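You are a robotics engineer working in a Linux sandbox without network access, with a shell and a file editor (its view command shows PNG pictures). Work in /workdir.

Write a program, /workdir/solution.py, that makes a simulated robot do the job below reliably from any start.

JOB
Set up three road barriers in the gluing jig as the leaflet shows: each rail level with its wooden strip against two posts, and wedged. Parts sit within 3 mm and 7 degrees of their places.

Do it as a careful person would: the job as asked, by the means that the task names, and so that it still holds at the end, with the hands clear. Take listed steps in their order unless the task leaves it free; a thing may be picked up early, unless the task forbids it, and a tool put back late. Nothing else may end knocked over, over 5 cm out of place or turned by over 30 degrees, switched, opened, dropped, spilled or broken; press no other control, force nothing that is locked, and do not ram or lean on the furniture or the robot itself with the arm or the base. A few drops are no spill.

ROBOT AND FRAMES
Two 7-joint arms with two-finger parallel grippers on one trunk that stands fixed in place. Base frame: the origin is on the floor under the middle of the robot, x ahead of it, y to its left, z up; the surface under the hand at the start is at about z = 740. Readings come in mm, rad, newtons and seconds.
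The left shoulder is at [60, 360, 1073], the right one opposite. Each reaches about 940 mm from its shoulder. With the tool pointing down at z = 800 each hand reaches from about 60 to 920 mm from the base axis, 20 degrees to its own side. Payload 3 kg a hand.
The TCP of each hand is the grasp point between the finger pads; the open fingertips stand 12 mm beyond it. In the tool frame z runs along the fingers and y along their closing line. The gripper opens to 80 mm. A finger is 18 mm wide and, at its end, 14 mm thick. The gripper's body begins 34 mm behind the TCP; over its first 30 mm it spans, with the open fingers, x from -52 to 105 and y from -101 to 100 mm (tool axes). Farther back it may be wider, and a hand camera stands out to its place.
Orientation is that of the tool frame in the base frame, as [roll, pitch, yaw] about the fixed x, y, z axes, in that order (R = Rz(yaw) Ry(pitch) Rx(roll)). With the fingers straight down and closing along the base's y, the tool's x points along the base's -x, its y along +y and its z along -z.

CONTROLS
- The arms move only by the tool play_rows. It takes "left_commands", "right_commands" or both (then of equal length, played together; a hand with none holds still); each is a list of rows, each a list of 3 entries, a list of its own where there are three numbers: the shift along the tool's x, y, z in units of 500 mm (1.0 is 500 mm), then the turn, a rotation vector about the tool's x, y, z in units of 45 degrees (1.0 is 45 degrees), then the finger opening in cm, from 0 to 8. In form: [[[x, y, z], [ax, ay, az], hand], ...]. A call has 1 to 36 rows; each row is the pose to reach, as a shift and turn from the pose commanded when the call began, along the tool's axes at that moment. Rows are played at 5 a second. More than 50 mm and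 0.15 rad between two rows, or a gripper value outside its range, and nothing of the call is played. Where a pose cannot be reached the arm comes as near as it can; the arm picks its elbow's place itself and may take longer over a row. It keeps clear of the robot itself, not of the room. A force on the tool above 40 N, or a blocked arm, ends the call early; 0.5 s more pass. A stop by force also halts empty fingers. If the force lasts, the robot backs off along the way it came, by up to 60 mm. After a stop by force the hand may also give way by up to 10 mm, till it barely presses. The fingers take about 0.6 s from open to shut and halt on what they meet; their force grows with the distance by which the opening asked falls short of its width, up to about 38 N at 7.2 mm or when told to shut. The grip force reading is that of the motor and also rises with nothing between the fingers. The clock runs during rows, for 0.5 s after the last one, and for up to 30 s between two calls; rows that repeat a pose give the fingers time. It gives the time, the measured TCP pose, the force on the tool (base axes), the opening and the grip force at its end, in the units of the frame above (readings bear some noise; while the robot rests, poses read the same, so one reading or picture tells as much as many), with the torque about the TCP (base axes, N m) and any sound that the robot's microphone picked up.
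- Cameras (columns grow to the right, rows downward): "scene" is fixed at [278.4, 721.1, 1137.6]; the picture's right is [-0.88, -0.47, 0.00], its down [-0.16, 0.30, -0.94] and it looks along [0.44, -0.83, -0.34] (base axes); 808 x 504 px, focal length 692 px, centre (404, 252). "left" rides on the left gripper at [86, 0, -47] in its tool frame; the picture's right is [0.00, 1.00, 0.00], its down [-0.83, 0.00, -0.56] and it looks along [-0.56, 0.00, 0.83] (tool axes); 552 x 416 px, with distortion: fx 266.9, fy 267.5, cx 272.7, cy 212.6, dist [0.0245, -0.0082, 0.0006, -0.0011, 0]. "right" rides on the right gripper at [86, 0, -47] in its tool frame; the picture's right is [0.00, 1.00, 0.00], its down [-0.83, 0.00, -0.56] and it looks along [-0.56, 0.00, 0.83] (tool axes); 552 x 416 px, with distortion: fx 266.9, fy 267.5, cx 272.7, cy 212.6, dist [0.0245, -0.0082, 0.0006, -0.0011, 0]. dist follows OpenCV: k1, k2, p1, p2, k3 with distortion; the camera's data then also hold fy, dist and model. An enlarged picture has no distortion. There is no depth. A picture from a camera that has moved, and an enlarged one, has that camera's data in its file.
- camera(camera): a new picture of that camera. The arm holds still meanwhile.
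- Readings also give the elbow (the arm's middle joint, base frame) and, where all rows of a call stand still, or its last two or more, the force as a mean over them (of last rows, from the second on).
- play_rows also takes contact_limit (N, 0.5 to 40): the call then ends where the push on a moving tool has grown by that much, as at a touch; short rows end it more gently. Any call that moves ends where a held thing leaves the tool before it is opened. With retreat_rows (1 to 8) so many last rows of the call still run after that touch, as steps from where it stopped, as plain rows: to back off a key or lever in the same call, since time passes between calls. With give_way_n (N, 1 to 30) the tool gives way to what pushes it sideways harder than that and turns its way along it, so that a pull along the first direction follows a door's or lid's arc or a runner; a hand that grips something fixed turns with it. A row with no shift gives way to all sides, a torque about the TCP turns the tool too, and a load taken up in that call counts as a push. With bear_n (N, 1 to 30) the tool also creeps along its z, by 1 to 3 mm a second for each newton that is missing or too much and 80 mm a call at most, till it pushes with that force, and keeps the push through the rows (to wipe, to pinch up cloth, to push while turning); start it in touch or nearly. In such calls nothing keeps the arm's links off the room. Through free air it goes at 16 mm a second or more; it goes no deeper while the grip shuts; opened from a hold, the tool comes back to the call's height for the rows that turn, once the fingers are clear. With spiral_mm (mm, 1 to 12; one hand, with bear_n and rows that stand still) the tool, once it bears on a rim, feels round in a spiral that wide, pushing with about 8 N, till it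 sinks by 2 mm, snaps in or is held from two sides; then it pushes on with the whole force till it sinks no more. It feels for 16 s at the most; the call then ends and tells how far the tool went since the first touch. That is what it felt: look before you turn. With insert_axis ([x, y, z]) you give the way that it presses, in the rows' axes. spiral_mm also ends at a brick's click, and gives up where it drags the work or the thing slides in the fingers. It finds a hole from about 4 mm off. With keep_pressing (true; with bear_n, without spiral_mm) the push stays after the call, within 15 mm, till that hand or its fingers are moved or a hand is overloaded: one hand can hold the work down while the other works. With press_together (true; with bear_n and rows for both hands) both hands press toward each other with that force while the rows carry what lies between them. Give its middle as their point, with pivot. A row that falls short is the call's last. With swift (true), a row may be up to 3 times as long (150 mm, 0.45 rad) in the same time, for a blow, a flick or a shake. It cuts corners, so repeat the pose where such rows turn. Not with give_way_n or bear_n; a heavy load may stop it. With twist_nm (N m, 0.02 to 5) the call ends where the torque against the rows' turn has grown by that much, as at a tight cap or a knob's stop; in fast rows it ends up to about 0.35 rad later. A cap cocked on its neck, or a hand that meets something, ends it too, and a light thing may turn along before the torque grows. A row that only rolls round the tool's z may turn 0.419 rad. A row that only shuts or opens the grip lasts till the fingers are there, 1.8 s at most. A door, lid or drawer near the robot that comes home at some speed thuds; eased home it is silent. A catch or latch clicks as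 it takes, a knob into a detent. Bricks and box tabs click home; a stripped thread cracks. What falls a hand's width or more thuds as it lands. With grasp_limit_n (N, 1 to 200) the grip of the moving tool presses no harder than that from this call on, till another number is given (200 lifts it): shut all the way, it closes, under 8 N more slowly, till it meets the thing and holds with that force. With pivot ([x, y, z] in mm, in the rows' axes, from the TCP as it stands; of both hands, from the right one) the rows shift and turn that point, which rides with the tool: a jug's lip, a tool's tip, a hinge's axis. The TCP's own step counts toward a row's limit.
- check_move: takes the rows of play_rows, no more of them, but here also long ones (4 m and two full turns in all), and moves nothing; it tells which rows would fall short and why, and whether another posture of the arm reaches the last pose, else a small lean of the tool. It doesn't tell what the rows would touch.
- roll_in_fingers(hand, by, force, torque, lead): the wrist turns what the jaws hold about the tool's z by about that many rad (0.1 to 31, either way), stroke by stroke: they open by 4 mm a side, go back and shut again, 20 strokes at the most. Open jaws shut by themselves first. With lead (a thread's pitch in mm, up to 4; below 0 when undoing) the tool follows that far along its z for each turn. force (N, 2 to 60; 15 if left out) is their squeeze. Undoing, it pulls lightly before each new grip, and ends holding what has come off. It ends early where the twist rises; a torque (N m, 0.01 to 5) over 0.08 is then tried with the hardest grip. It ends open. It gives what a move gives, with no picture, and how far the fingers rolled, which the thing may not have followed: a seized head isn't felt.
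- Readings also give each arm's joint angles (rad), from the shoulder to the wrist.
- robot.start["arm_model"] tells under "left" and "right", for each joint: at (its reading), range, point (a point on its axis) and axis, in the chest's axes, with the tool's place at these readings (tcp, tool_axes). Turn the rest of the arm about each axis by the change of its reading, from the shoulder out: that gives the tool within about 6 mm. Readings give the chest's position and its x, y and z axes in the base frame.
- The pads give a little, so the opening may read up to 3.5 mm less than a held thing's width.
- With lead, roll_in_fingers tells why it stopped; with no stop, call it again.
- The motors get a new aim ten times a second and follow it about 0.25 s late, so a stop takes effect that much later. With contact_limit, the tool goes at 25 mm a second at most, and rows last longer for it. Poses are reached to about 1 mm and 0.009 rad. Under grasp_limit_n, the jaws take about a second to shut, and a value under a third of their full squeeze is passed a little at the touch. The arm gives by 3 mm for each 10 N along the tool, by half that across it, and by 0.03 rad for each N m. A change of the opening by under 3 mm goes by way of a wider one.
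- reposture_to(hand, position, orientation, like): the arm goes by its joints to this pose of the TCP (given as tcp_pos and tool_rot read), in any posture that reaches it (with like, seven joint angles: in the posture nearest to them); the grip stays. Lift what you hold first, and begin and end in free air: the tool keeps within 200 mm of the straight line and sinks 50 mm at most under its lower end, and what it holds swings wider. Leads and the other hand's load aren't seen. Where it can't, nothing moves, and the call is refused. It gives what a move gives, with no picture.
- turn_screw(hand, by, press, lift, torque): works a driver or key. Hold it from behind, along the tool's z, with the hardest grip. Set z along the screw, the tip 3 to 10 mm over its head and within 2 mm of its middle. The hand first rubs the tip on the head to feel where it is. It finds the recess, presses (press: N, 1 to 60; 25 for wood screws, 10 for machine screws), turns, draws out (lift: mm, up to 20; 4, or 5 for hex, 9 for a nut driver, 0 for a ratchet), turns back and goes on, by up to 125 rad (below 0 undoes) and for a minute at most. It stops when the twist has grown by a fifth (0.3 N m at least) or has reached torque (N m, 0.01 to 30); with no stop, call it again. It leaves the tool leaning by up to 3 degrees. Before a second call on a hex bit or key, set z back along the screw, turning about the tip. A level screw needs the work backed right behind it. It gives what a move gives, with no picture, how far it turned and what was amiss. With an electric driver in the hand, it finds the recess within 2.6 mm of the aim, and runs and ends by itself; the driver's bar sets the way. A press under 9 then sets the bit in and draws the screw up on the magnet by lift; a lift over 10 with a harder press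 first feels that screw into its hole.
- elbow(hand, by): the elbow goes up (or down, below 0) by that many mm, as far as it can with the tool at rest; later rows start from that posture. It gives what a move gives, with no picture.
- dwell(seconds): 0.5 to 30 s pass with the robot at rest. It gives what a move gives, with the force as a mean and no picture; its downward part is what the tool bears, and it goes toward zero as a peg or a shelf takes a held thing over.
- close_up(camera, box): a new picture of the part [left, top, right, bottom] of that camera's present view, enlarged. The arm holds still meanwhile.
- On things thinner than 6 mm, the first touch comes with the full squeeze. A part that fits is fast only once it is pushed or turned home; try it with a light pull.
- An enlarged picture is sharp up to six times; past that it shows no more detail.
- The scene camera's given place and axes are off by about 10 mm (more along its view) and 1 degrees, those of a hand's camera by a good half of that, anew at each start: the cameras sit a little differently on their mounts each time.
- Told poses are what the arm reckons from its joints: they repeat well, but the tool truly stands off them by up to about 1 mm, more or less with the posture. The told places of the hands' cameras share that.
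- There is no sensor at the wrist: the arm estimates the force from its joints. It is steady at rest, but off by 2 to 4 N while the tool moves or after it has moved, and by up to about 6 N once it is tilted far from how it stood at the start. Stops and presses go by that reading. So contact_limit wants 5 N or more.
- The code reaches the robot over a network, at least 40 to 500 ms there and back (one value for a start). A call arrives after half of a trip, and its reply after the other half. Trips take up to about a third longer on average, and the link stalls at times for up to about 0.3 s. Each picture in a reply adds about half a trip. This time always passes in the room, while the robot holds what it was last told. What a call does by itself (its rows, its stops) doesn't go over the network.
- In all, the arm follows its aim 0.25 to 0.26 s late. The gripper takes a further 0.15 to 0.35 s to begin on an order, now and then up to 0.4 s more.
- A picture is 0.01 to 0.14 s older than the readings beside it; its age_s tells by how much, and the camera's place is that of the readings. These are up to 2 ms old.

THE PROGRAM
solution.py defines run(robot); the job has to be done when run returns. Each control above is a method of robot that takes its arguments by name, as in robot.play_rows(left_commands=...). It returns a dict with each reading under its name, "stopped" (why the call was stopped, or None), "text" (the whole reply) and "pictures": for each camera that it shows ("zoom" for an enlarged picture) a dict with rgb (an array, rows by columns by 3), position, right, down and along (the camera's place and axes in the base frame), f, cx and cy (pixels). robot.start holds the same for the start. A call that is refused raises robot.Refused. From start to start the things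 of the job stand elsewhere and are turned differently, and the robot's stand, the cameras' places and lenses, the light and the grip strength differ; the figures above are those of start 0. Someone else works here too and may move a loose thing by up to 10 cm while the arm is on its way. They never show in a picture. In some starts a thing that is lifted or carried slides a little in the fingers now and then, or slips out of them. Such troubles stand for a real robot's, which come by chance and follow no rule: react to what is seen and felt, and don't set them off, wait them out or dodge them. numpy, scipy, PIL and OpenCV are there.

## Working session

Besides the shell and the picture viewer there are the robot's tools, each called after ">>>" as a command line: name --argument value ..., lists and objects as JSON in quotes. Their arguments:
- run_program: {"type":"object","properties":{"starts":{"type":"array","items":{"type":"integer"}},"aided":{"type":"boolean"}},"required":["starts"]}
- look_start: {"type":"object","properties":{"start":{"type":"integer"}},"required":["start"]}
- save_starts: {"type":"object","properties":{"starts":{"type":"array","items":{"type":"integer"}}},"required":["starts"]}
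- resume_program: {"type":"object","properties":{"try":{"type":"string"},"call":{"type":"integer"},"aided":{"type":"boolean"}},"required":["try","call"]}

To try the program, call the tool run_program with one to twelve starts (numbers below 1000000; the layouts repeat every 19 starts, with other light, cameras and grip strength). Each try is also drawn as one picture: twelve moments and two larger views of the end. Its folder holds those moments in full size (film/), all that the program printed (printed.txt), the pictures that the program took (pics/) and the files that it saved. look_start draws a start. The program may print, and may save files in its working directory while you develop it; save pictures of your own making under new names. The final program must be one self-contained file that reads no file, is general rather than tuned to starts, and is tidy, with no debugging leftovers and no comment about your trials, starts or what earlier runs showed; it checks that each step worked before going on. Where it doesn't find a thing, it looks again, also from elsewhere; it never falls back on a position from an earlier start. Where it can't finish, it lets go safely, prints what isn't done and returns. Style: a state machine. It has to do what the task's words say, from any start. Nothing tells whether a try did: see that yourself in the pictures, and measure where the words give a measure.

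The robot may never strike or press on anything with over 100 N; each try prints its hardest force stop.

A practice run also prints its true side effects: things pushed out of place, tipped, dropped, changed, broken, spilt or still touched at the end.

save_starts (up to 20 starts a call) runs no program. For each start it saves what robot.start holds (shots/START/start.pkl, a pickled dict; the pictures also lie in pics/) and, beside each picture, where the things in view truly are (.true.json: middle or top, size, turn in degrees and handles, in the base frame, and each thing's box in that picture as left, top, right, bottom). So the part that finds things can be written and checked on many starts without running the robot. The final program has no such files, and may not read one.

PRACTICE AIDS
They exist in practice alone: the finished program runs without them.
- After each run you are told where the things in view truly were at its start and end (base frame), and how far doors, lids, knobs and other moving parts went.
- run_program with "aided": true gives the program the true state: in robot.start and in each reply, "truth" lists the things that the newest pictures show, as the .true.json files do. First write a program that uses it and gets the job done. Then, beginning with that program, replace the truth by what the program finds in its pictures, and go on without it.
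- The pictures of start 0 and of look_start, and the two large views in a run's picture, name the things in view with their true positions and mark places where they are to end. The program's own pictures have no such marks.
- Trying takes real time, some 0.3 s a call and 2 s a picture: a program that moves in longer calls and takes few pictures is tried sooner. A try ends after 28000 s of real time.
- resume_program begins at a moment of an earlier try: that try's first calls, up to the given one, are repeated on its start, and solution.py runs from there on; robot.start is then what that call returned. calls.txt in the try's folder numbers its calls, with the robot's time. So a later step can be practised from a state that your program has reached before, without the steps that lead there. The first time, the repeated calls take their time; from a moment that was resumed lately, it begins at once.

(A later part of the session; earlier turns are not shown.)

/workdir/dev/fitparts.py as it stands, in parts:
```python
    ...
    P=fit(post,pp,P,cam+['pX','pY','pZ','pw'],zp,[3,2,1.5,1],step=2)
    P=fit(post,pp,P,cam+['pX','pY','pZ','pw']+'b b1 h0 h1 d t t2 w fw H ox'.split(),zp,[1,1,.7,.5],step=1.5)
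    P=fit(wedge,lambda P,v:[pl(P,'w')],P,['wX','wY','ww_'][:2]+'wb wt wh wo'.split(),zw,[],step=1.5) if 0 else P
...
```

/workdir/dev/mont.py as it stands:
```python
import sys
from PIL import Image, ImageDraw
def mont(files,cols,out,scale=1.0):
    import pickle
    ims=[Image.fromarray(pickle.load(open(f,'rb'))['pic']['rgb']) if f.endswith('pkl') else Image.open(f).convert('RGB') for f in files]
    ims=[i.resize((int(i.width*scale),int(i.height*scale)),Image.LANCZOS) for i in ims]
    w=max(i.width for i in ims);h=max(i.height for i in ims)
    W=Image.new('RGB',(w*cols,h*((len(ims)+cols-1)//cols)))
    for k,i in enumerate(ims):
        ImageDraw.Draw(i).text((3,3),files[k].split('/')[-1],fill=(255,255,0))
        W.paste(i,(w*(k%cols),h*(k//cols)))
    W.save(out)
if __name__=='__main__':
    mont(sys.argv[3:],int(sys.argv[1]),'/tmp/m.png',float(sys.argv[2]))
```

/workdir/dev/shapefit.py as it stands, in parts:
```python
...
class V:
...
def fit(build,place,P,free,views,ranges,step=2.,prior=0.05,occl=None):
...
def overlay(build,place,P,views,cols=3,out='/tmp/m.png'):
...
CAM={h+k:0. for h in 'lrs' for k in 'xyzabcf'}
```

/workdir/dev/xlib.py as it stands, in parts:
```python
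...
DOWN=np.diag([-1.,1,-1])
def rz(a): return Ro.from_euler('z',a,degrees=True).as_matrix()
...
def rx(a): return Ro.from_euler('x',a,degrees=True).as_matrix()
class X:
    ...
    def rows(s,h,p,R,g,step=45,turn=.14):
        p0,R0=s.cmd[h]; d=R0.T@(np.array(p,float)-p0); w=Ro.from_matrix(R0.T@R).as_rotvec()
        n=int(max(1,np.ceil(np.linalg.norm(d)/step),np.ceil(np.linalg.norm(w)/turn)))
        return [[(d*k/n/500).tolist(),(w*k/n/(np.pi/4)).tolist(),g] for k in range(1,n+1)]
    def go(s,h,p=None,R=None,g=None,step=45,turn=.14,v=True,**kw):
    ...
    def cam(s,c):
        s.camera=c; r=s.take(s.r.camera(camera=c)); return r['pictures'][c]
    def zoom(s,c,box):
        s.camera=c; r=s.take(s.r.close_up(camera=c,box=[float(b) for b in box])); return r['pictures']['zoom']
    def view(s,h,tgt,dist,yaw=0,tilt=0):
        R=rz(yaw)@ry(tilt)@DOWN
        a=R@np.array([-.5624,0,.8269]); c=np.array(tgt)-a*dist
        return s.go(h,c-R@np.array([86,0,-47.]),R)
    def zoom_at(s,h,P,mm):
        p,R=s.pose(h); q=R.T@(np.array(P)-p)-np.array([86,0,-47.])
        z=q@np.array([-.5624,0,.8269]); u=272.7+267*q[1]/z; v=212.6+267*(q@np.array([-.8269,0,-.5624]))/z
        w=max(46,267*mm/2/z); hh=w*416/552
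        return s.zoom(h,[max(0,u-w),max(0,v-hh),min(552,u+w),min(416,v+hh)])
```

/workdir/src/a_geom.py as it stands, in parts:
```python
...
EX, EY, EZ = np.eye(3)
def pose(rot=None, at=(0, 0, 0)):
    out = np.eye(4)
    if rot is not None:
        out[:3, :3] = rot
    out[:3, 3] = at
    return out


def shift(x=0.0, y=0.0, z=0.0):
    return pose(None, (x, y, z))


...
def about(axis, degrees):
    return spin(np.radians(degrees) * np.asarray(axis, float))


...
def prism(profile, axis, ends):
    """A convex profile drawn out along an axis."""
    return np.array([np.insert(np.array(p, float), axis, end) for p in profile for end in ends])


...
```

View /tmp/m.png

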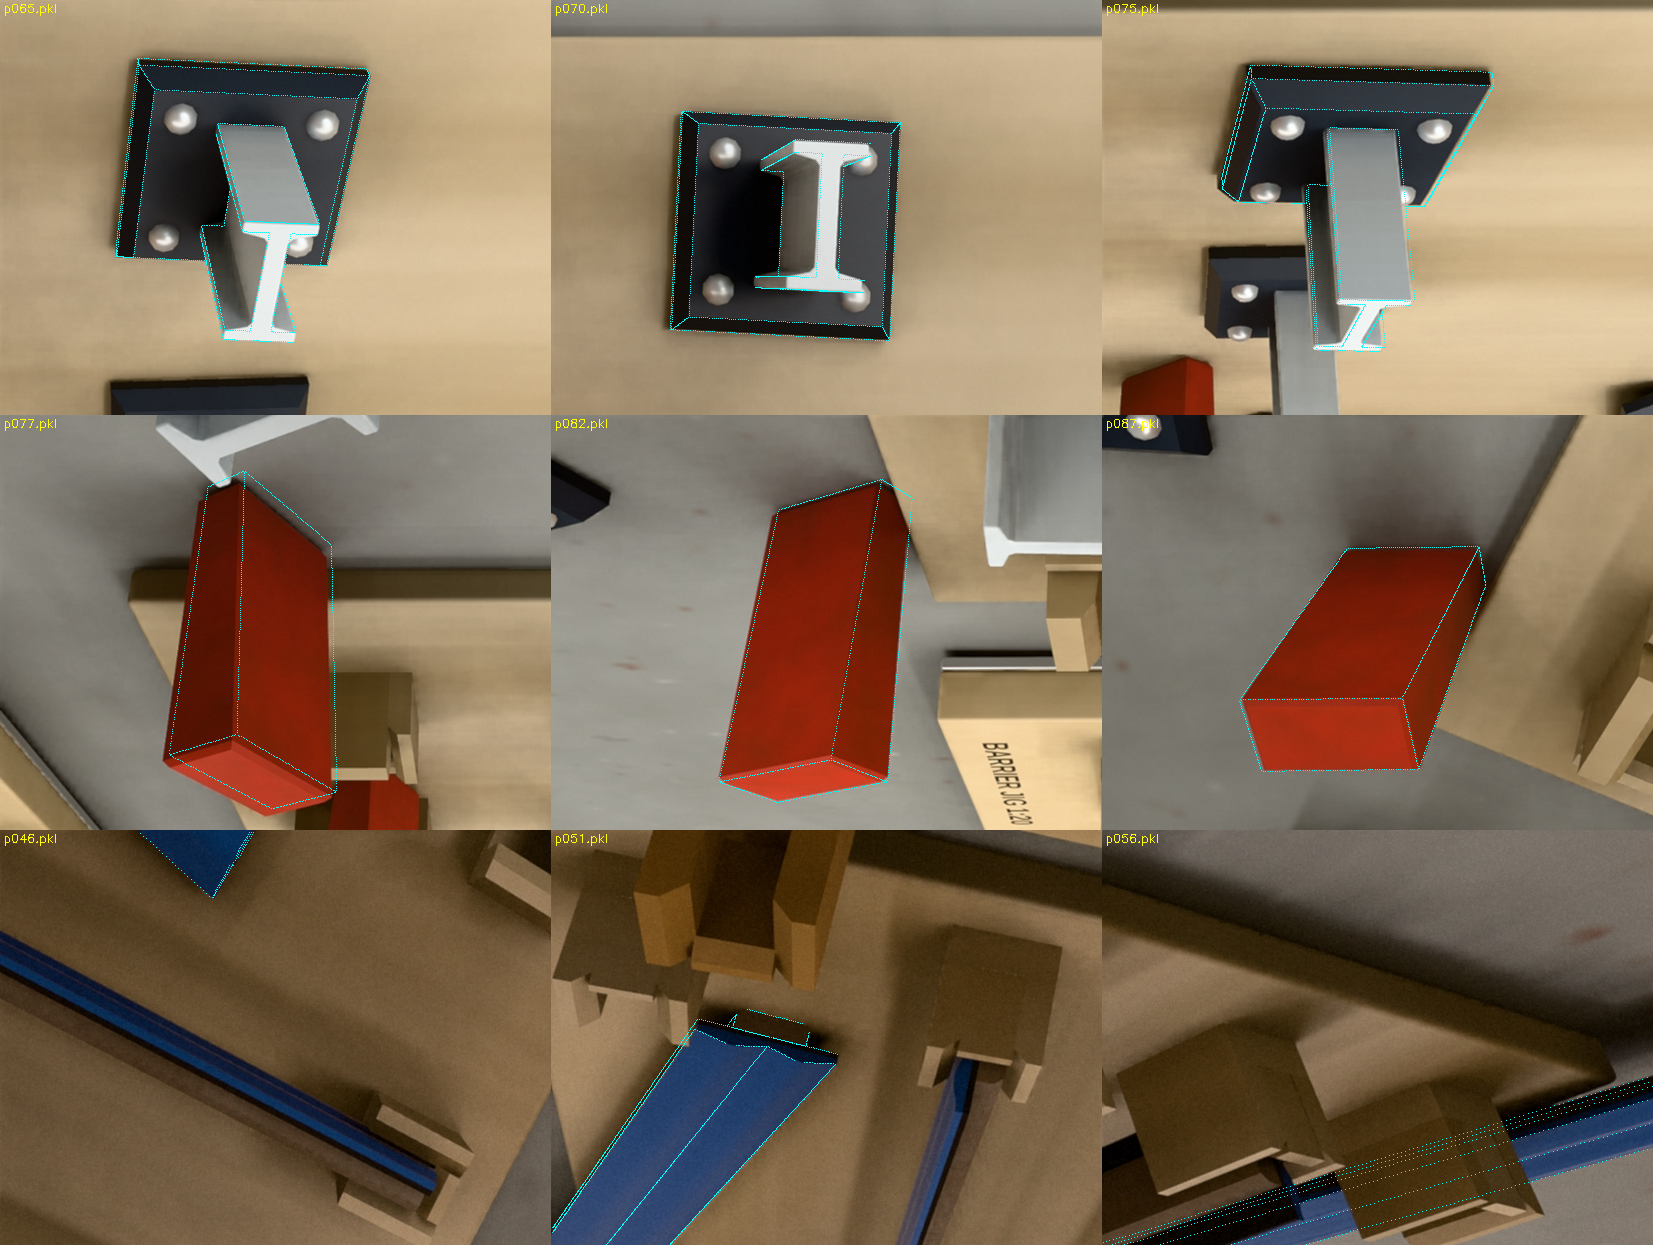

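```bash
cd /workdir; export OMP_NUM_THREADS=1; sed -i "s/'b b1 h0 h1 d t t2 w fw H ox'/'b1 h0 h1 d t t2 w fw ox'/" dev/fitparts.py; python3 dev/fitparts.py | sed -n 5,8p
cat dev/xlib.py > solution.py; cat >> solution.py <<'EOF'
def run(robot):
    x=X(robot); t0=time.time()
    x.go('right',[480,-120,1000],DOWN)
    T=np.array([480,-120,1060.])
    x.view('left',T,340,-90,-55)
    for yaw,g in((0,8),(0,3),(90,3),(90,0),(-60,3),(140,3)):
        x.go('right',None,rz(yaw)@DOWN,g); x.go('right'); x.go('right')
        x.cam('left'); x.zoom_at('left',T,300); x.zoom_at('left',T-(0,0,45),110)
        x.cam('right')
    x.go('right',None,DOWN,0)
    x.zoom('right',[180,270,370,415])
    x.go('right',None,DOWN,3)
    x.zoom('right',[180,270,370,415])
    # hand-over clearances
    x.go('left',[480,250,1050],DOWN,4)
    A=np.array([470,-30,1000.]); 
    x.go('right',A,rx(45)@DOWN,2.1)
    RB=rx(-45)@rz(180)@DOWN
    x.go('left',[560,250,1050],rz(-90)@DOWN)
    x.go('left',[560,250,1100],rx(-20)@rz(-170)@DOWN)
    x.go('left',A+(110,0,0)-RB[:,2]*200,RB)
    for d in(130,110,90,80,70,60,50,30):
        print(d,robot.check_move(left_commands=x.rows('left',A+(d,0,0),RB,3,step=10))['text'])
EOF
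```

```text
n 1419 med 0.103 [('065', 0.11), ('070', 0.1), ('075', 0.16), ('080', 0.1), ('085', 0.06), ('090', 0.12), ('095', 0.15)]
{'lx': 0.89, 'ly': 0.18, 'lz': -4.91, 'la': 2.52, 'lb': 1.55, 'lc': -2.75, 'pX': 569.53, 'pY': 202.32, 'pZ': 748.47, 'pw': -2.13, 'b1': 17.03, 'h0': 2.93, 'h1': 6.79, 'd': 11.26, 't': 1.92, 't2': 1.89, 'w': 1.63, 'fw': 5.66, 'ox': 0.04}
n 1107 med 0.152 [('066', 0.18), ('071', 0.1), ('076', 0.26), ('081', 0.09), ('086', 0.16), ('091', 0.21), ('096', 0.15), ('067', 0.09), ('072', 0.24), ('077', 0.42), ('082', 0.24), ('087', 0.1), ('092', 0.11), ('097', 0.2)]
{'wX': 610.26, 'wY': 140.1, 'w_w': 115.2, 'uX': 524.9, 'uY': 118.33, 'uw': -58.98, 'wb': 8.38, 'wt': 13.74, 'wh': 51.93, 'wo': 0.23, 'ww': 11.97}
```

>>> run_program --starts '[4]' --aided true

```text
start 4: the program ran to its end; ended at 61 s after 61 calls; force stops 0; side effects: none; picture: runs/005_start4/film.png
truly, at the start (base frame, mm): gluing jig middle [640.0, -70.0, 763.0], turned -90.0 degrees; large barrier post middle [456.0, 138.0, 759.0], turned 26.0 degrees; large barrier post middle [570.0, 203.0, 767.0], turned -93.0 degrees; large barrier rail middle [541.0, -382.0, 751.0], turned -105.0 degrees; red wedge middle [520.0, 125.0, 766.0], turned -150.0 degrees; large barrier post middle [699.0, 389.0, 759.0], turned -23.0 degrees; large barrier post middle [640.0, 203.0, 767.0], turned -88.0 degrees; large barrier rail middle [595.0, -345.0, 764.0], turned -92.0 degrees; red wedge middle [613.0, 134.0, 774.0], turned 24.0 degrees; large barrier post middle [724.0, 325.0, 765.0], turned 16.0 degrees; large barrier post middle [763.0, 208.0, 763.0], turned 52.0 degrees; large barrier rail middle [640.0, -347.0, 764.0], turned -92.0 degrees;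 red wedge middle [697.0, 175.0, 774.0], turned -42.0 degrees; post board middle [640.0, 205.0, 755.0], turned -90.0 degrees; barrier leaflet middle [872.0, -92.0, 873.0], turned -93.0 degrees; finished sample barrier middle [713.0, -349.0, 767.0], turned -92.0 degrees
truly, at the end (base frame, mm): gluing jig middle [640.0, -70.0, 763.0], turned -90.0 degrees; large barrier post middle [456.0, 138.0, 759.0], turned 26.0 degrees; large barrier post middle [570.0, 203.0, 767.0], turned -93.0 degrees; large barrier rail middle [541.0, -382.0, 751.0], turned -105.0 degrees; red wedge middle [520.0, 125.0, 766.0], turned -150.0 degrees; large barrier post middle [699.0, 389.0, 759.0], turned -23.0 degrees; large barrier post middle [640.0, 203.0, 767.0], turned -88.0 degrees; large barrier rail middle [595.0, -345.0, 764.0], turned -92.0 degrees; red wedge middle [613.0, 134.0, 774.0], turned 24.0 degrees; large barrier post middle [724.0, 325.0, 765.0], turned 16.0 degrees; large barrier post middle [763.0, 208.0, 763.0], turned 52.0 degrees; large barrier rail middle [640.0, -347.0, 764.0], turned -92.0 degrees; red wedge middle [697.0, 175.0, 774.0], turned -42.0 degrees; rail board middle [635.0, -347.0, 754.0], turned -92.0 degrees; finished sample barrier middle [713.0, -349.0, 767.0], turned -92.0 degrees; post board middle [640.0, 205.0, 755.0], turned -90.0 degrees
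] F [1.6, -1.5, -0.1] w 0.0 29.3 q [0.407, -0.098, 0.112, 2.379, 0.016, 0.864, -1.065] None []
31 right go [ 480. -120. 1000.] err [-0.6 -0.2  0.1] [-0.003 -0.001 -0.001] F [1.2, -0.1, 0.6] w 29.9 0.0 q [0.267, -0.103, 0.253, 2.382, 0.03, 0.859, 1.548] None []
32 right go [ 480. -120. 1000.] err [-0.9  0.1 -0.1] [-0.003 -0.001  0.004] F [0.8, -0.6, 0.3] w 29.9 0.1 q [0.267, -0.103, 0.251, 2.382, 0.03, 0.859, 1.543] None []
33 right go [ 480. -120. 1000.] err [-0.9  0.1  0. ] [-0.003 -0.001  0.004] F [0.9, -0.7, -0.1] w 29.9 0.1 q [0.267, -0.103, 0.251, 2.382, 0.03, 0.859, 1.543] None []
38 right go [ 480. -120. 1000.] err [ 0.1 -0.7 -0.6] [-0.002  0.002  1.391] F [0.6, -1.2, 1.0] w 29.9 0.1 q [-1.272, -1.724, 1.201, 2.251, 1.452, 1.953, 2.072] None []
39 right go [ 480. -120. 1000.] err [-0.2 -0.5 -0.1] [-0.002  0.002  1.391] F [1.0, -1.3, 1.4] w 29.9 0.0 q [-1.271, -1.723, 1.201, 2.251, 1.452, 1.953, 2.072] None []
40 right go [ 480. -120. 1000.] err [-0.2 -0.5 -0.1] [-0.002  0.002  1.391] F [1.1, -1.3, 1.2] w 29.9 0.0 q [-1.271, -1.723, 1.201, 2.251, 1.452, 1.953, 2.072] None []
45 right go [ 480. -120. 1000.] err [ 0.2 -1.4 -0.3] [-2.000e-03 -3.000e-03 -2.449e+00] F [1.1, -0.9, 1.4] w 0.0 28.7 q [-1.272, -1.721, 1.201, 2.253, 1.45, 1.951, 2.07] None []
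47 right go [ 480. -120. 1000.] err [ 0.2 -1.4 -0.3] [-2.000e-03 -3.000e-03 -2.449e+00] F [1.3, -0.8, 1.0] w 29.9 0.1 q [-1.272, -1.721, 1.201, 2.253, 1.45, 1.951, 2.07] None []
49 left go [ 480.  250. 1050.] err [-0.1  0.1  0.1] [ 0.006 -0.004  0.004] F [-0.1, 0.2, -0.1] w 40.0 0.1 q [0.129, -0.321, 0.122, 2.47, 0.04, 0.988, 0.227] None []
50 right go [ 470.  -30. 1000.] err [  26.7 -109.6    1. ] [-0.262  0.717 -2.351] F [-0.4, -0.4, 0.2] w 20.9 0.1 q [-1.22, -1.726, 1.243, 2.272, 1.379, 1.752, 2.073] None []
51 left go [ 560.  250. 1050.] err [ 0.4 -0.2  0.1] [0.001 0.002 0.   ] F [-2.8, 0.2, -0.1] w 40.0 0.1 q [0.246, -0.08, -0.028, 2.22, -0.005, 1.004, -1.351] None []
52 left go [ 560.  250. 1100.] err [-0.2  0.2 -0.3] [-0.001 -0.004 -0.007] F [-2.0, 0.2, -1.9] w 40.0 0.1 q [0.333, -0.154, -0.215, 2.196, 0.36, 1.079, -3.023] None []
53 left go [ 580.   111.4 1141.4] err [ 0.1 -0.2  0.3] [ 0.005 -0.004 -0.004] F [-1.1, 0.6, -1.0] w 40.0 0.1 q [0.442, -0.051, -0.182, 2.075, 0.873, 1.073, -3.307] None []
130 every row is in reach
110 every row is in reach
90 every row is in reach
80 every row is in reach
70 every row is in reach
60 every row is in reach
50 every row is in reach
30 every row is in reach
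```

```bash
cd /workdir; R=$(ls -d runs/* | tail -1); echo $R; cut -c1-260 $R/printed.txt | awk 'NR<4 || NR>20'; cd $R; ls p*.pkl | tr '\n' ' '; python3 ../../dev/mont.py 3 1 p006.pkl p007.pkl p015.pkl p020.pkl p021.pkl p022.pkl p029.pkl p046.pkl p048.pkl
```

```text
runs/005_start4
1 right go [ 480. -120. 1000.] err [-0.1 -0.7  0.3] [ 0.001 -0.004  0.   ] F [2.9, -1.6, -0.1] w 80.1 0.1 q [0.337, -0.103, 0.182, 2.384, 0.023, 0.855, 0.503] None []
2 left go [ 480.   132.2 1108.1] err [-0.5 -0.4  0.1] [ 0.002  0.001 -0.005] F [-2.1, -0.4, -2.4] w 80.1 0.1 q [0.866, -0.379, -0.578, 2.487, 0.958, 0.909, -1.876] None []
3 right go [ 480. -120. 1000.] err [-0.1 -0.7  0.3] [0.001 0.    0.001] F [0.1, -0.7, -0.9] w 80.1 0.0 q [0.337, -0.101, 0.182, 2.382, 0.024, 0.859, 0.499] None []
45 right go [ 480. -120. 1000.] err [ 0.2 -1.4 -0.3] [-2.000e-03 -3.000e-03 -2.449e+00] F [1.1, -0.9, 1.4] w 0.0 28.7 q [-1.272, -1.721, 1.201, 2.253, 1.45, 1.951, 2.07] None []
47 right go [ 480. -120. 1000.] err [ 0.2 -1.4 -0.3] [-2.000e-03 -3.000e-03 -2.449e+00] F [1.3, -0.8, 1.0] w 29.9 0.1 q [-1.272, -1.721, 1.201, 2.253, 1.45, 1.951, 2.07] None []
49 left go [ 480.  250. 1050.] err [-0.1  0.1  0.1] [ 0.006 -0.004  0.004] F [-0.1, 0.2, -0.1] w 40.0 0.1 q [0.129, -0.321, 0.122, 2.47, 0.04, 0.988, 0.227] None []
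50 right go [ 470.  -30. 1000.] err [  26.7 -109.6    1. ] [-0.262  0.717 -2.351] F [-0.4, -0.4, 0.2] w 20.9 0.1 q [-1.22, -1.726, 1.243, 2.272, 1.379, 1.752, 2.073] None []
51 left go [ 560.  250. 1050.] err [ 0.4 -0.2  0.1] [0.001 0.002 0.   ] F [-2.8, 0.2, -0.1] w 40.0 0.1 q [0.246, -0.08, -0.028, 2.22, -0.005, 1.004, -1.351] None []
52 left go [ 560.  250. 1100.] err [-0.2  0.2 -0.3] [-0.001 -0.004 -0.007] F [-2.0, 0.2, -1.9] w 40.0 0.1 q [0.333, -0.154, -0.215, 2.196, 0.36, 1.079, -3.023] None []
53 left go [ 580.   111.4 1141.4] err [ 0.1 -0.2  0.3] [ 0.005 -0.004 -0.004] F [-1.1, 0.6, -1.0] w 40.0 0.1 q [0.442, -0.051, -0.182, 2.075, 0.873, 1.073, -3.307] None []
130 every row is in reach
110 every row is in reach
90 every row is in reach
80 every row is in reach
70 every row is in reach
60 every row is in reach
50 every row is in reach
30 every row is in reach
p006.pkl p007.pkl p008.pkl p009.pkl p013.pkl p014.pkl p015.pkl p016.pkl p020.pkl p021.pkl p022.pkl p023.pkl p027.pkl p028.pkl p029.pkl p030.pkl p034.pkl p035.pkl p036.pkl p037.pkl p041.pkl p042.pkl p043.pkl p044.pkl p046.pkl p048.pkl 
```

View /tmp/m.png

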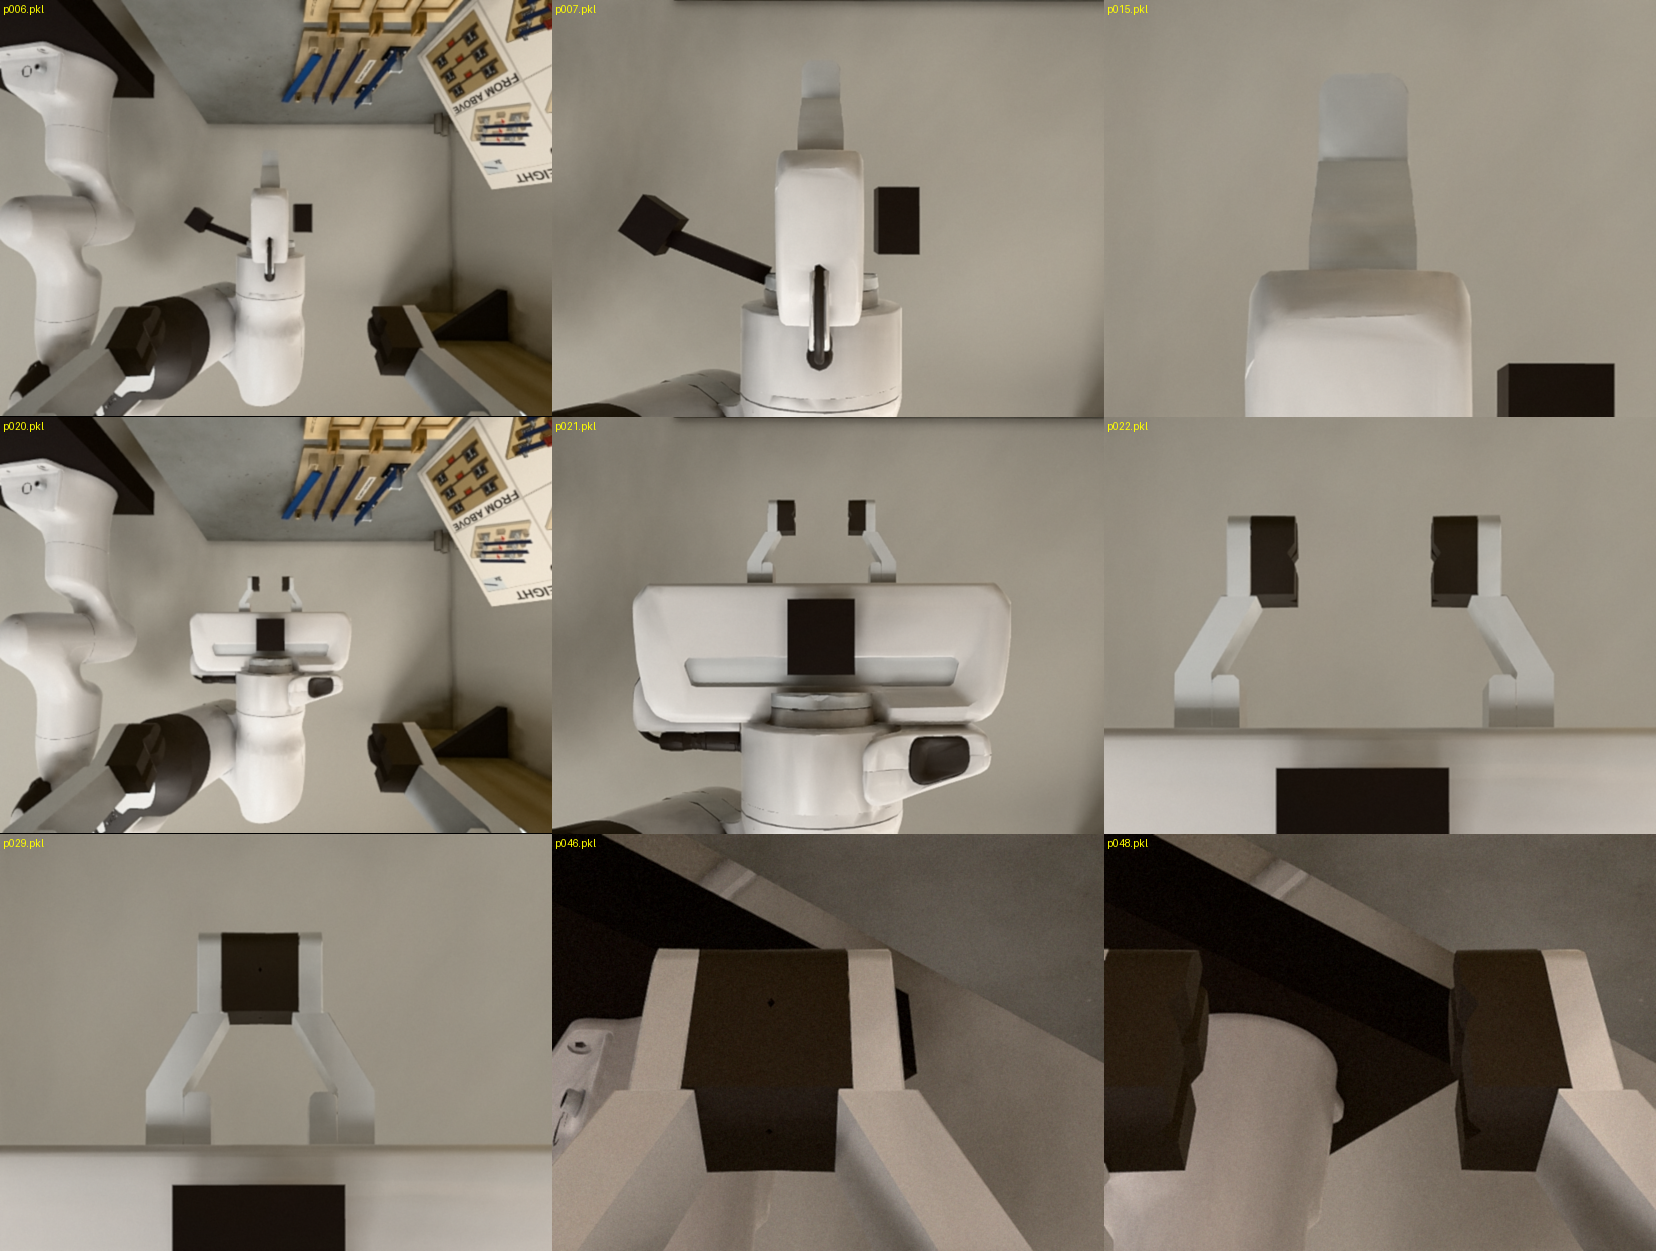

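```bash
cd /workdir; export OMP_NUM_THREADS=1; cat > /tmp/f3.py <<'EOF'
exec(open('/workdir/dev/shapefit.py').read())
np.set_printoptions(suppress=True,precision=2,linewidth=200)
for f in sorted(glob.glob('runs/004_start4/p*.pkl'))[:16]+sorted(glob.glob('runs/004_start4/p*.pkl'))[-8:]:
    d=pickle.load(open(f,'rb')); p,R=d['pose']; c=d['pic']
    print(f[-8:],R.T@(c['position']-p),R.T@c['along']*100,R.T@c['right']*100,'cmd err',d['cmd'][d['hand']][0]-p, c['position'], c['age_s'])
def fing(P):
    g=type('o',(),P)
    pr=lambda w:[(w,g.z0),(w,g.z1-g.r),(w-g.r*.3,g.z1-g.r*.3),(w-g.r,g.z1),(-w,g.z0),(-w,g.z1-g.r),(-w+g.r*.3,g.z1-g.r*.3),(-w+g.r,g.z1)]
    return [(prism(pr(g.w),1,(0.01,g.y1)),'pad'),(prism(pr(g.w),1,(g.y1,g.y2)),'metal')]
def place(P,v):
    p,R=v.d['pose']; w=v.d['state']['right_grip_width']/2
    T=pose(R,p) if v.hand=='right' else pose(Rotation.from_euler('xyz',v.d['state']['right_tool_rot']).as_matrix(),np.array(v.d['state']['right_tcp_pos'])+[P['X'],P['Y'],P['Z']])
    return [T@shift(0,w,0),T@pose(about(EZ,180))@shift(0,w,0)]
J=pickle.load(open('/tmp/jig3.pk','rb'))
P=dict(CAM,z0=-5.5,z1=12,r=3,w=8.75,y1=8.5,y2=13.5,X=0,Y=0,Z=0); P.update({'r'+k:J['r'+k] for k in 'xyzabcf'}); P.update({'lx': 0.89, 'ly': 0.18, 'lz': -4.91, 'la': 2.52, 'lb': 1.55, 'lc': -2.75})
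R='runs/005_start4/p%03d.pkl'
own=[V(R%n) for n in(46,48,9)]; oth=[V(R%n) for n in(15,22,29,36)]
P=fit(fing,place,P,['X','Y','Z'],oth,[2,1],step=1)
P=fit(fing,place,P,['X','Y','Z','z0','w','y1','y2'],oth,[1,.7,.5],step=1)
P=fit(fing,place,P,['rx','ry','rz'],own,[2,1,.7],step=1)
P=fit(fing,place,P,['rx','ry','rz','z0','y1','y2'],own,[.7,.5,.3],step=1)
overlay(fing,place,P,own+oth[:3])
EOF
python3 /tmp/f3.py
```

```text
Traceback (most recent call last):
  File "/tmp/f3.py", line 5, in <module>
    print(f[-8:],R.T@(c['position']-p),R.T@c['along']*100,R.T@c['right']*100,'cmd err',d['cmd'][d['hand']][0]-p, c['position'], c['age_s'])
                                                                                       ~^^^^^^^
KeyError: 'cmd'
```

View /tmp/m.png

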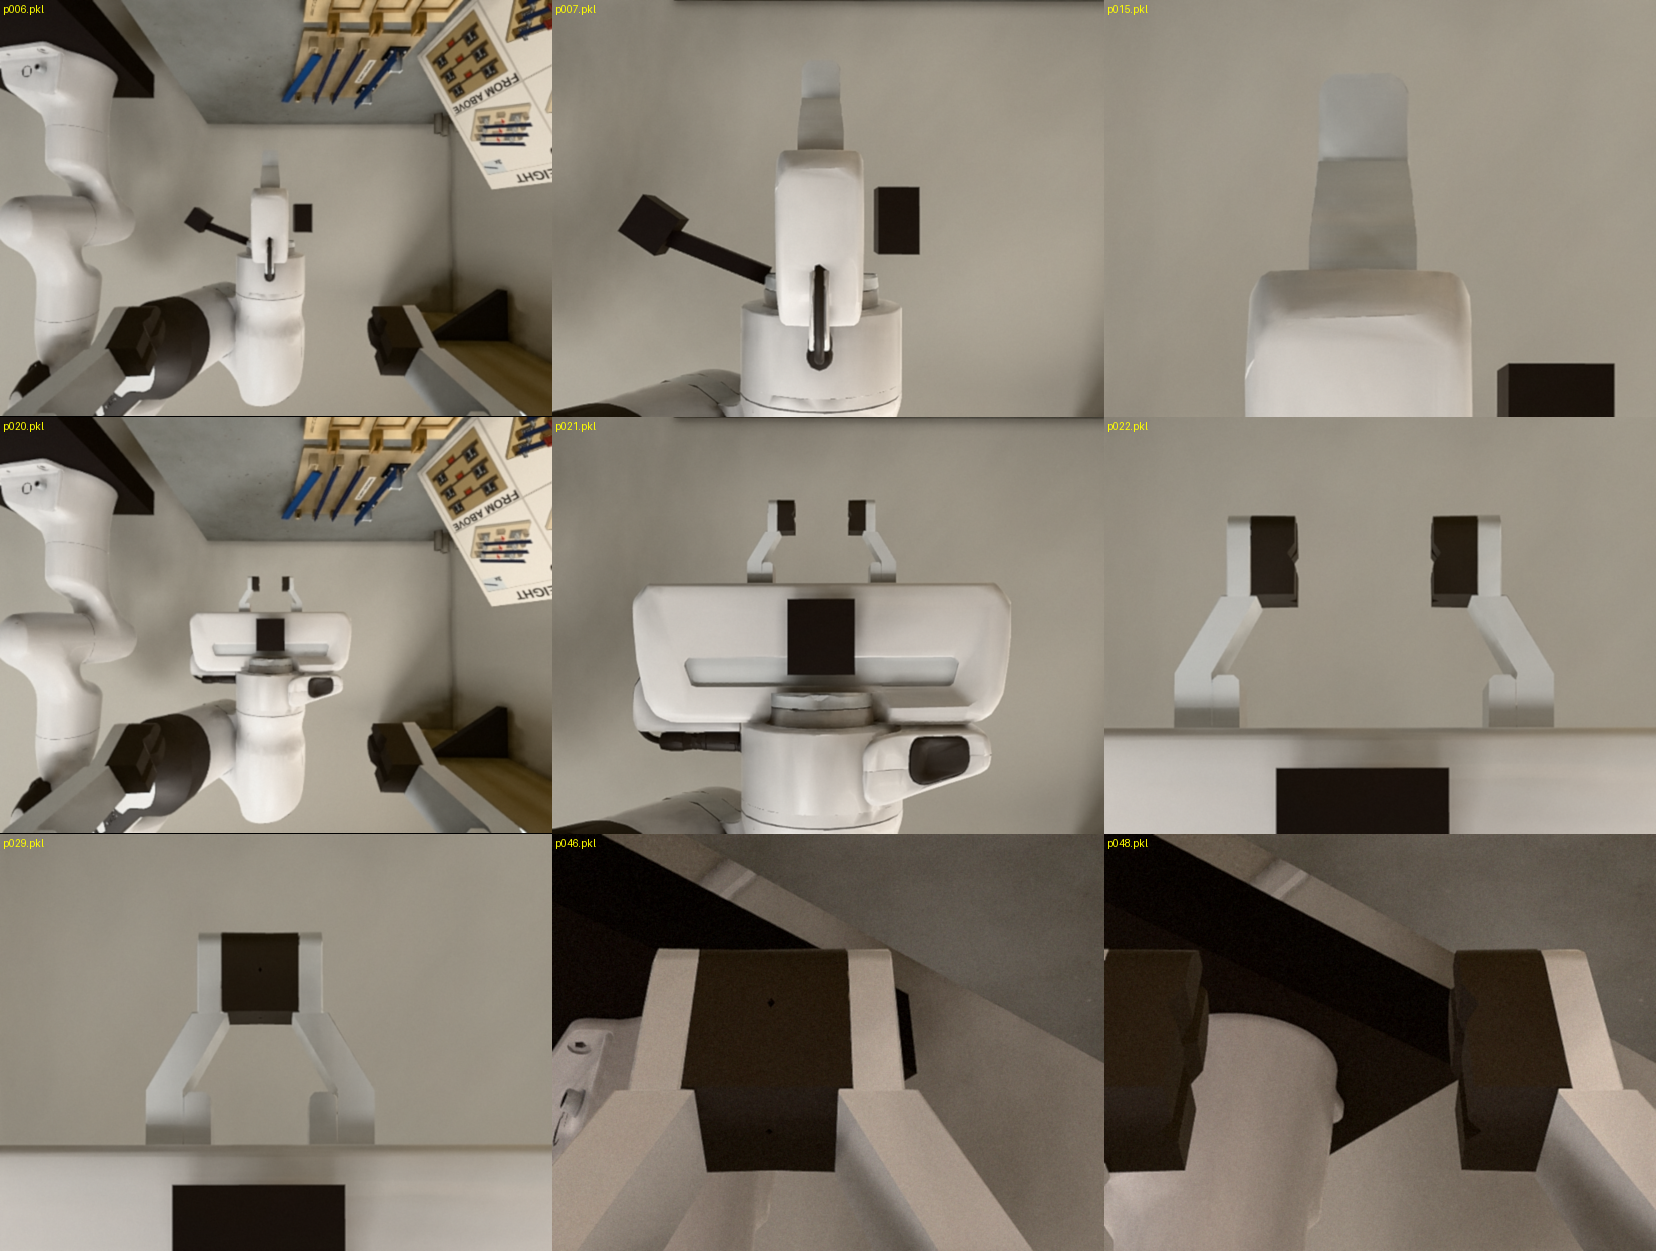

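```bash
cd /workdir; export OMP_NUM_THREADS=1; rm -f /tmp/m.png; sed -i "s/d\['cmd'\]/d['state']['cmd']/" /tmp/f3.py; python3 /tmp/f3.py
```

```text
p003.pkl [ 85.94   0.35 -48.37] [-56.32   0.28  82.64] [ -0.02 100.    -0.35] cmd err [0.14 0.4  0.15] [574.6 -69.9 965.8] 0.027
p004.pkl [ 86.05   0.35 -48.17] [-56.33   0.29  82.63] [ -0.03 100.    -0.37] cmd err [0.14 0.4  0.15] [574.4 -69.9 965.7] 0.041
p005.pkl [ 85.96   0.35 -48.23] [-56.34   0.29  82.62] [ -0.03 100.    -0.37] cmd err [0.14 0.4  0.15] [574.5 -69.9 965.7] 0.032
p006.pkl [ 85.96   0.35 -48.23] [-56.34   0.28  82.62] [ -0.03 100.    -0.35] cmd err [0.14 0.4  0.15] [574.5 -69.9 965.7] 0.019
p008.pkl [ 85.87   0.97 -48.03] [-56.21   0.08  82.7 ] [  0.09 100.    -0.03] cmd err [-0.45  0.7   0.19] [446.  -69.4 955.6] 0.017
p009.pkl [ 85.96   0.87 -48.23] [-56.13   0.08  82.76] [  0.13 100.    -0.  ] cmd err [-0.45  0.7   0.19] [445.9 -69.5 955.8] 0.024
p010.pkl [ 85.86   0.97 -48.33] [-56.11   0.07  82.77] [  0.12 100.    -0.  ] cmd err [-0.45  0.7   0.19] [446.  -69.4 955.9] 0.042
p011.pkl [ 85.86   0.97 -48.23] [-56.11   0.08  82.77] [  0.13 100.    -0.  ] cmd err [-0.45  0.7   0.19] [446.  -69.4 955.8] 0.033
p013.pkl [ 85.47   0.57 -47.87] [-56.04   0.01  82.83] [  0.   100.    -0.01] cmd err [ 0.    0.2  -0.13] [368.9 -69.2 888.8] 0.037
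p014.pkl [ 85.38   0.57 -48.05] [-56.02   0.04  82.84] [  0.06 100.    -0.01] cmd err [ 0.    0.2  -0.13] [368.9 -69.2 889. ] 0.028
p015.pkl [ 85.29   0.67 -48.01] [-56.03   0.04  82.83] [  0.06 100.    -0.01] cmd err [ 0.    0.2  -0.13] [369.  -69.1 889. ] 0.015
p016.pkl [ 85.29   0.67 -48.01] [-56.03   0.04  82.83] [  0.06 100.    -0.01] cmd err [ 0.    0.2  -0.13] [369.  -69.1 889. ] 0.019
p018.pkl [ 84.83   0.1  -47.77] [-56.33  -0.24  82.62] [ -0.13 100.     0.2 ] cmd err [ 0.01  0.92 -0.08] [ 564.3 -243.1  947.6] 0.016
p019.pkl [ 84.84   0.2  -47.87] [-56.34  -0.29  82.61] [ -0.16 100.     0.24] cmd err [ 0.01  0.92 -0.08] [ 564.2 -243.1  947.7] 0.04
p020.pkl [ 84.84   0.2  -47.87] [-56.34  -0.3   82.61] [ -0.17 100.     0.25] cmd err [ 0.01  0.92 -0.08] [ 564.2 -243.1  947.7] 0.044
p021.pkl [ 84.83   0.1  -47.87] [-56.34  -0.3   82.61] [ -0.17 100.     0.25] cmd err [ 0.01  0.92 -0.08] [ 564.3 -243.1  947.7] 0.025
p089.pkl [ 85.8    0.59 -47.43] [-56.44  -0.23  82.55] [ -0.32 100.     0.06] cmd err [-0.26  0.43 -0.58] [518.5  52.7 943.1] 0.03
p090.pkl [ 85.72   0.64 -47.33] [-56.42  -0.29  82.56] [ -0.42 100.     0.07] cmd err [-0.26  0.43 -0.58] [518.5  52.8 943. ] 0.031
p091.pkl [ 85.77   0.73 -47.33] [-56.42  -0.29  82.57] [ -0.44 100.     0.06] cmd err [-0.26  0.43 -0.58] [518.4  52.8 943. ] 0.045
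p092.pkl [ 85.77   0.73 -47.33] [-56.41  -0.3   82.57] [-0.45 99.99  0.06] cmd err [-0.26  0.43 -0.58] [518.4  52.8 943. ] 0.023
p094.pkl [ 85.7   -0.37 -47.22] [-56.4    0.16  82.57] [ -0.01 100.    -0.19] cmd err [-0.01  0.33 -0.22] [393.2  51.3 865.1] 0.045
p095.pkl [ 85.7   -0.28 -47.11] [-56.43   0.19  82.55] [ -0.01 100.    -0.24] cmd err [-0.01  0.33 -0.22] [393.2  51.4 865. ] 0.016
p096.pkl [ 85.75  -0.28 -47.02] [-56.43   0.2   82.55] [ -0.02 100.    -0.25] cmd err [-0.01  0.33 -0.22] [393.2  51.4 864.9] 0.017
p097.pkl [ 85.75  -0.28 -47.02] [-56.42   0.2   82.56] [ -0.02 100.    -0.25] cmd err [-0.01  0.33 -0.22] [393.2  51.4 864.9] 0.025
n 708 med 0.259 [('015', 0.48), ('015', 0.46), ('022', 0.39), ('022', 0.28), ('029', 0.18), ('029', 0.44), ('036', 0.21), ('036', 0.2)]
{'X': -0.44, 'Y': 5.15, 'Z': 0.21}
n 599 med 0.163 [('015', 0.17), ('022', 0.26), ('022', 0.09), ('029', 0.16), ('029', 0.24), ('036', 0.14), ('036', 0.14)]
{'X': -0.5, 'Y': 12.88, 'Z': 2.07, 'z0': -4.9, 'w': 8.21, 'y1': 8.21, 'y2': 13.02}
n 405 med 0.222 [('046', 0.1), ('046', 0.25), ('048', 0.13), ('048', 0.11), ('009', 0.58), ('009', 0.34)]
{'rx': 4.54, 'ry': -0.06, 'rz': 4.06}
n 400 med 0.108 [('046', 0.03), ('046', 0.04), ('048', 0.05), ('048', 0.07), ('009', 0.44), ('009', 0.55)]
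{'rx': 4.67, 'ry': -0.23, 'rz': 3.54, 'z0': -5.26, 'y1': 8.37, 'y2': 13.45}
```

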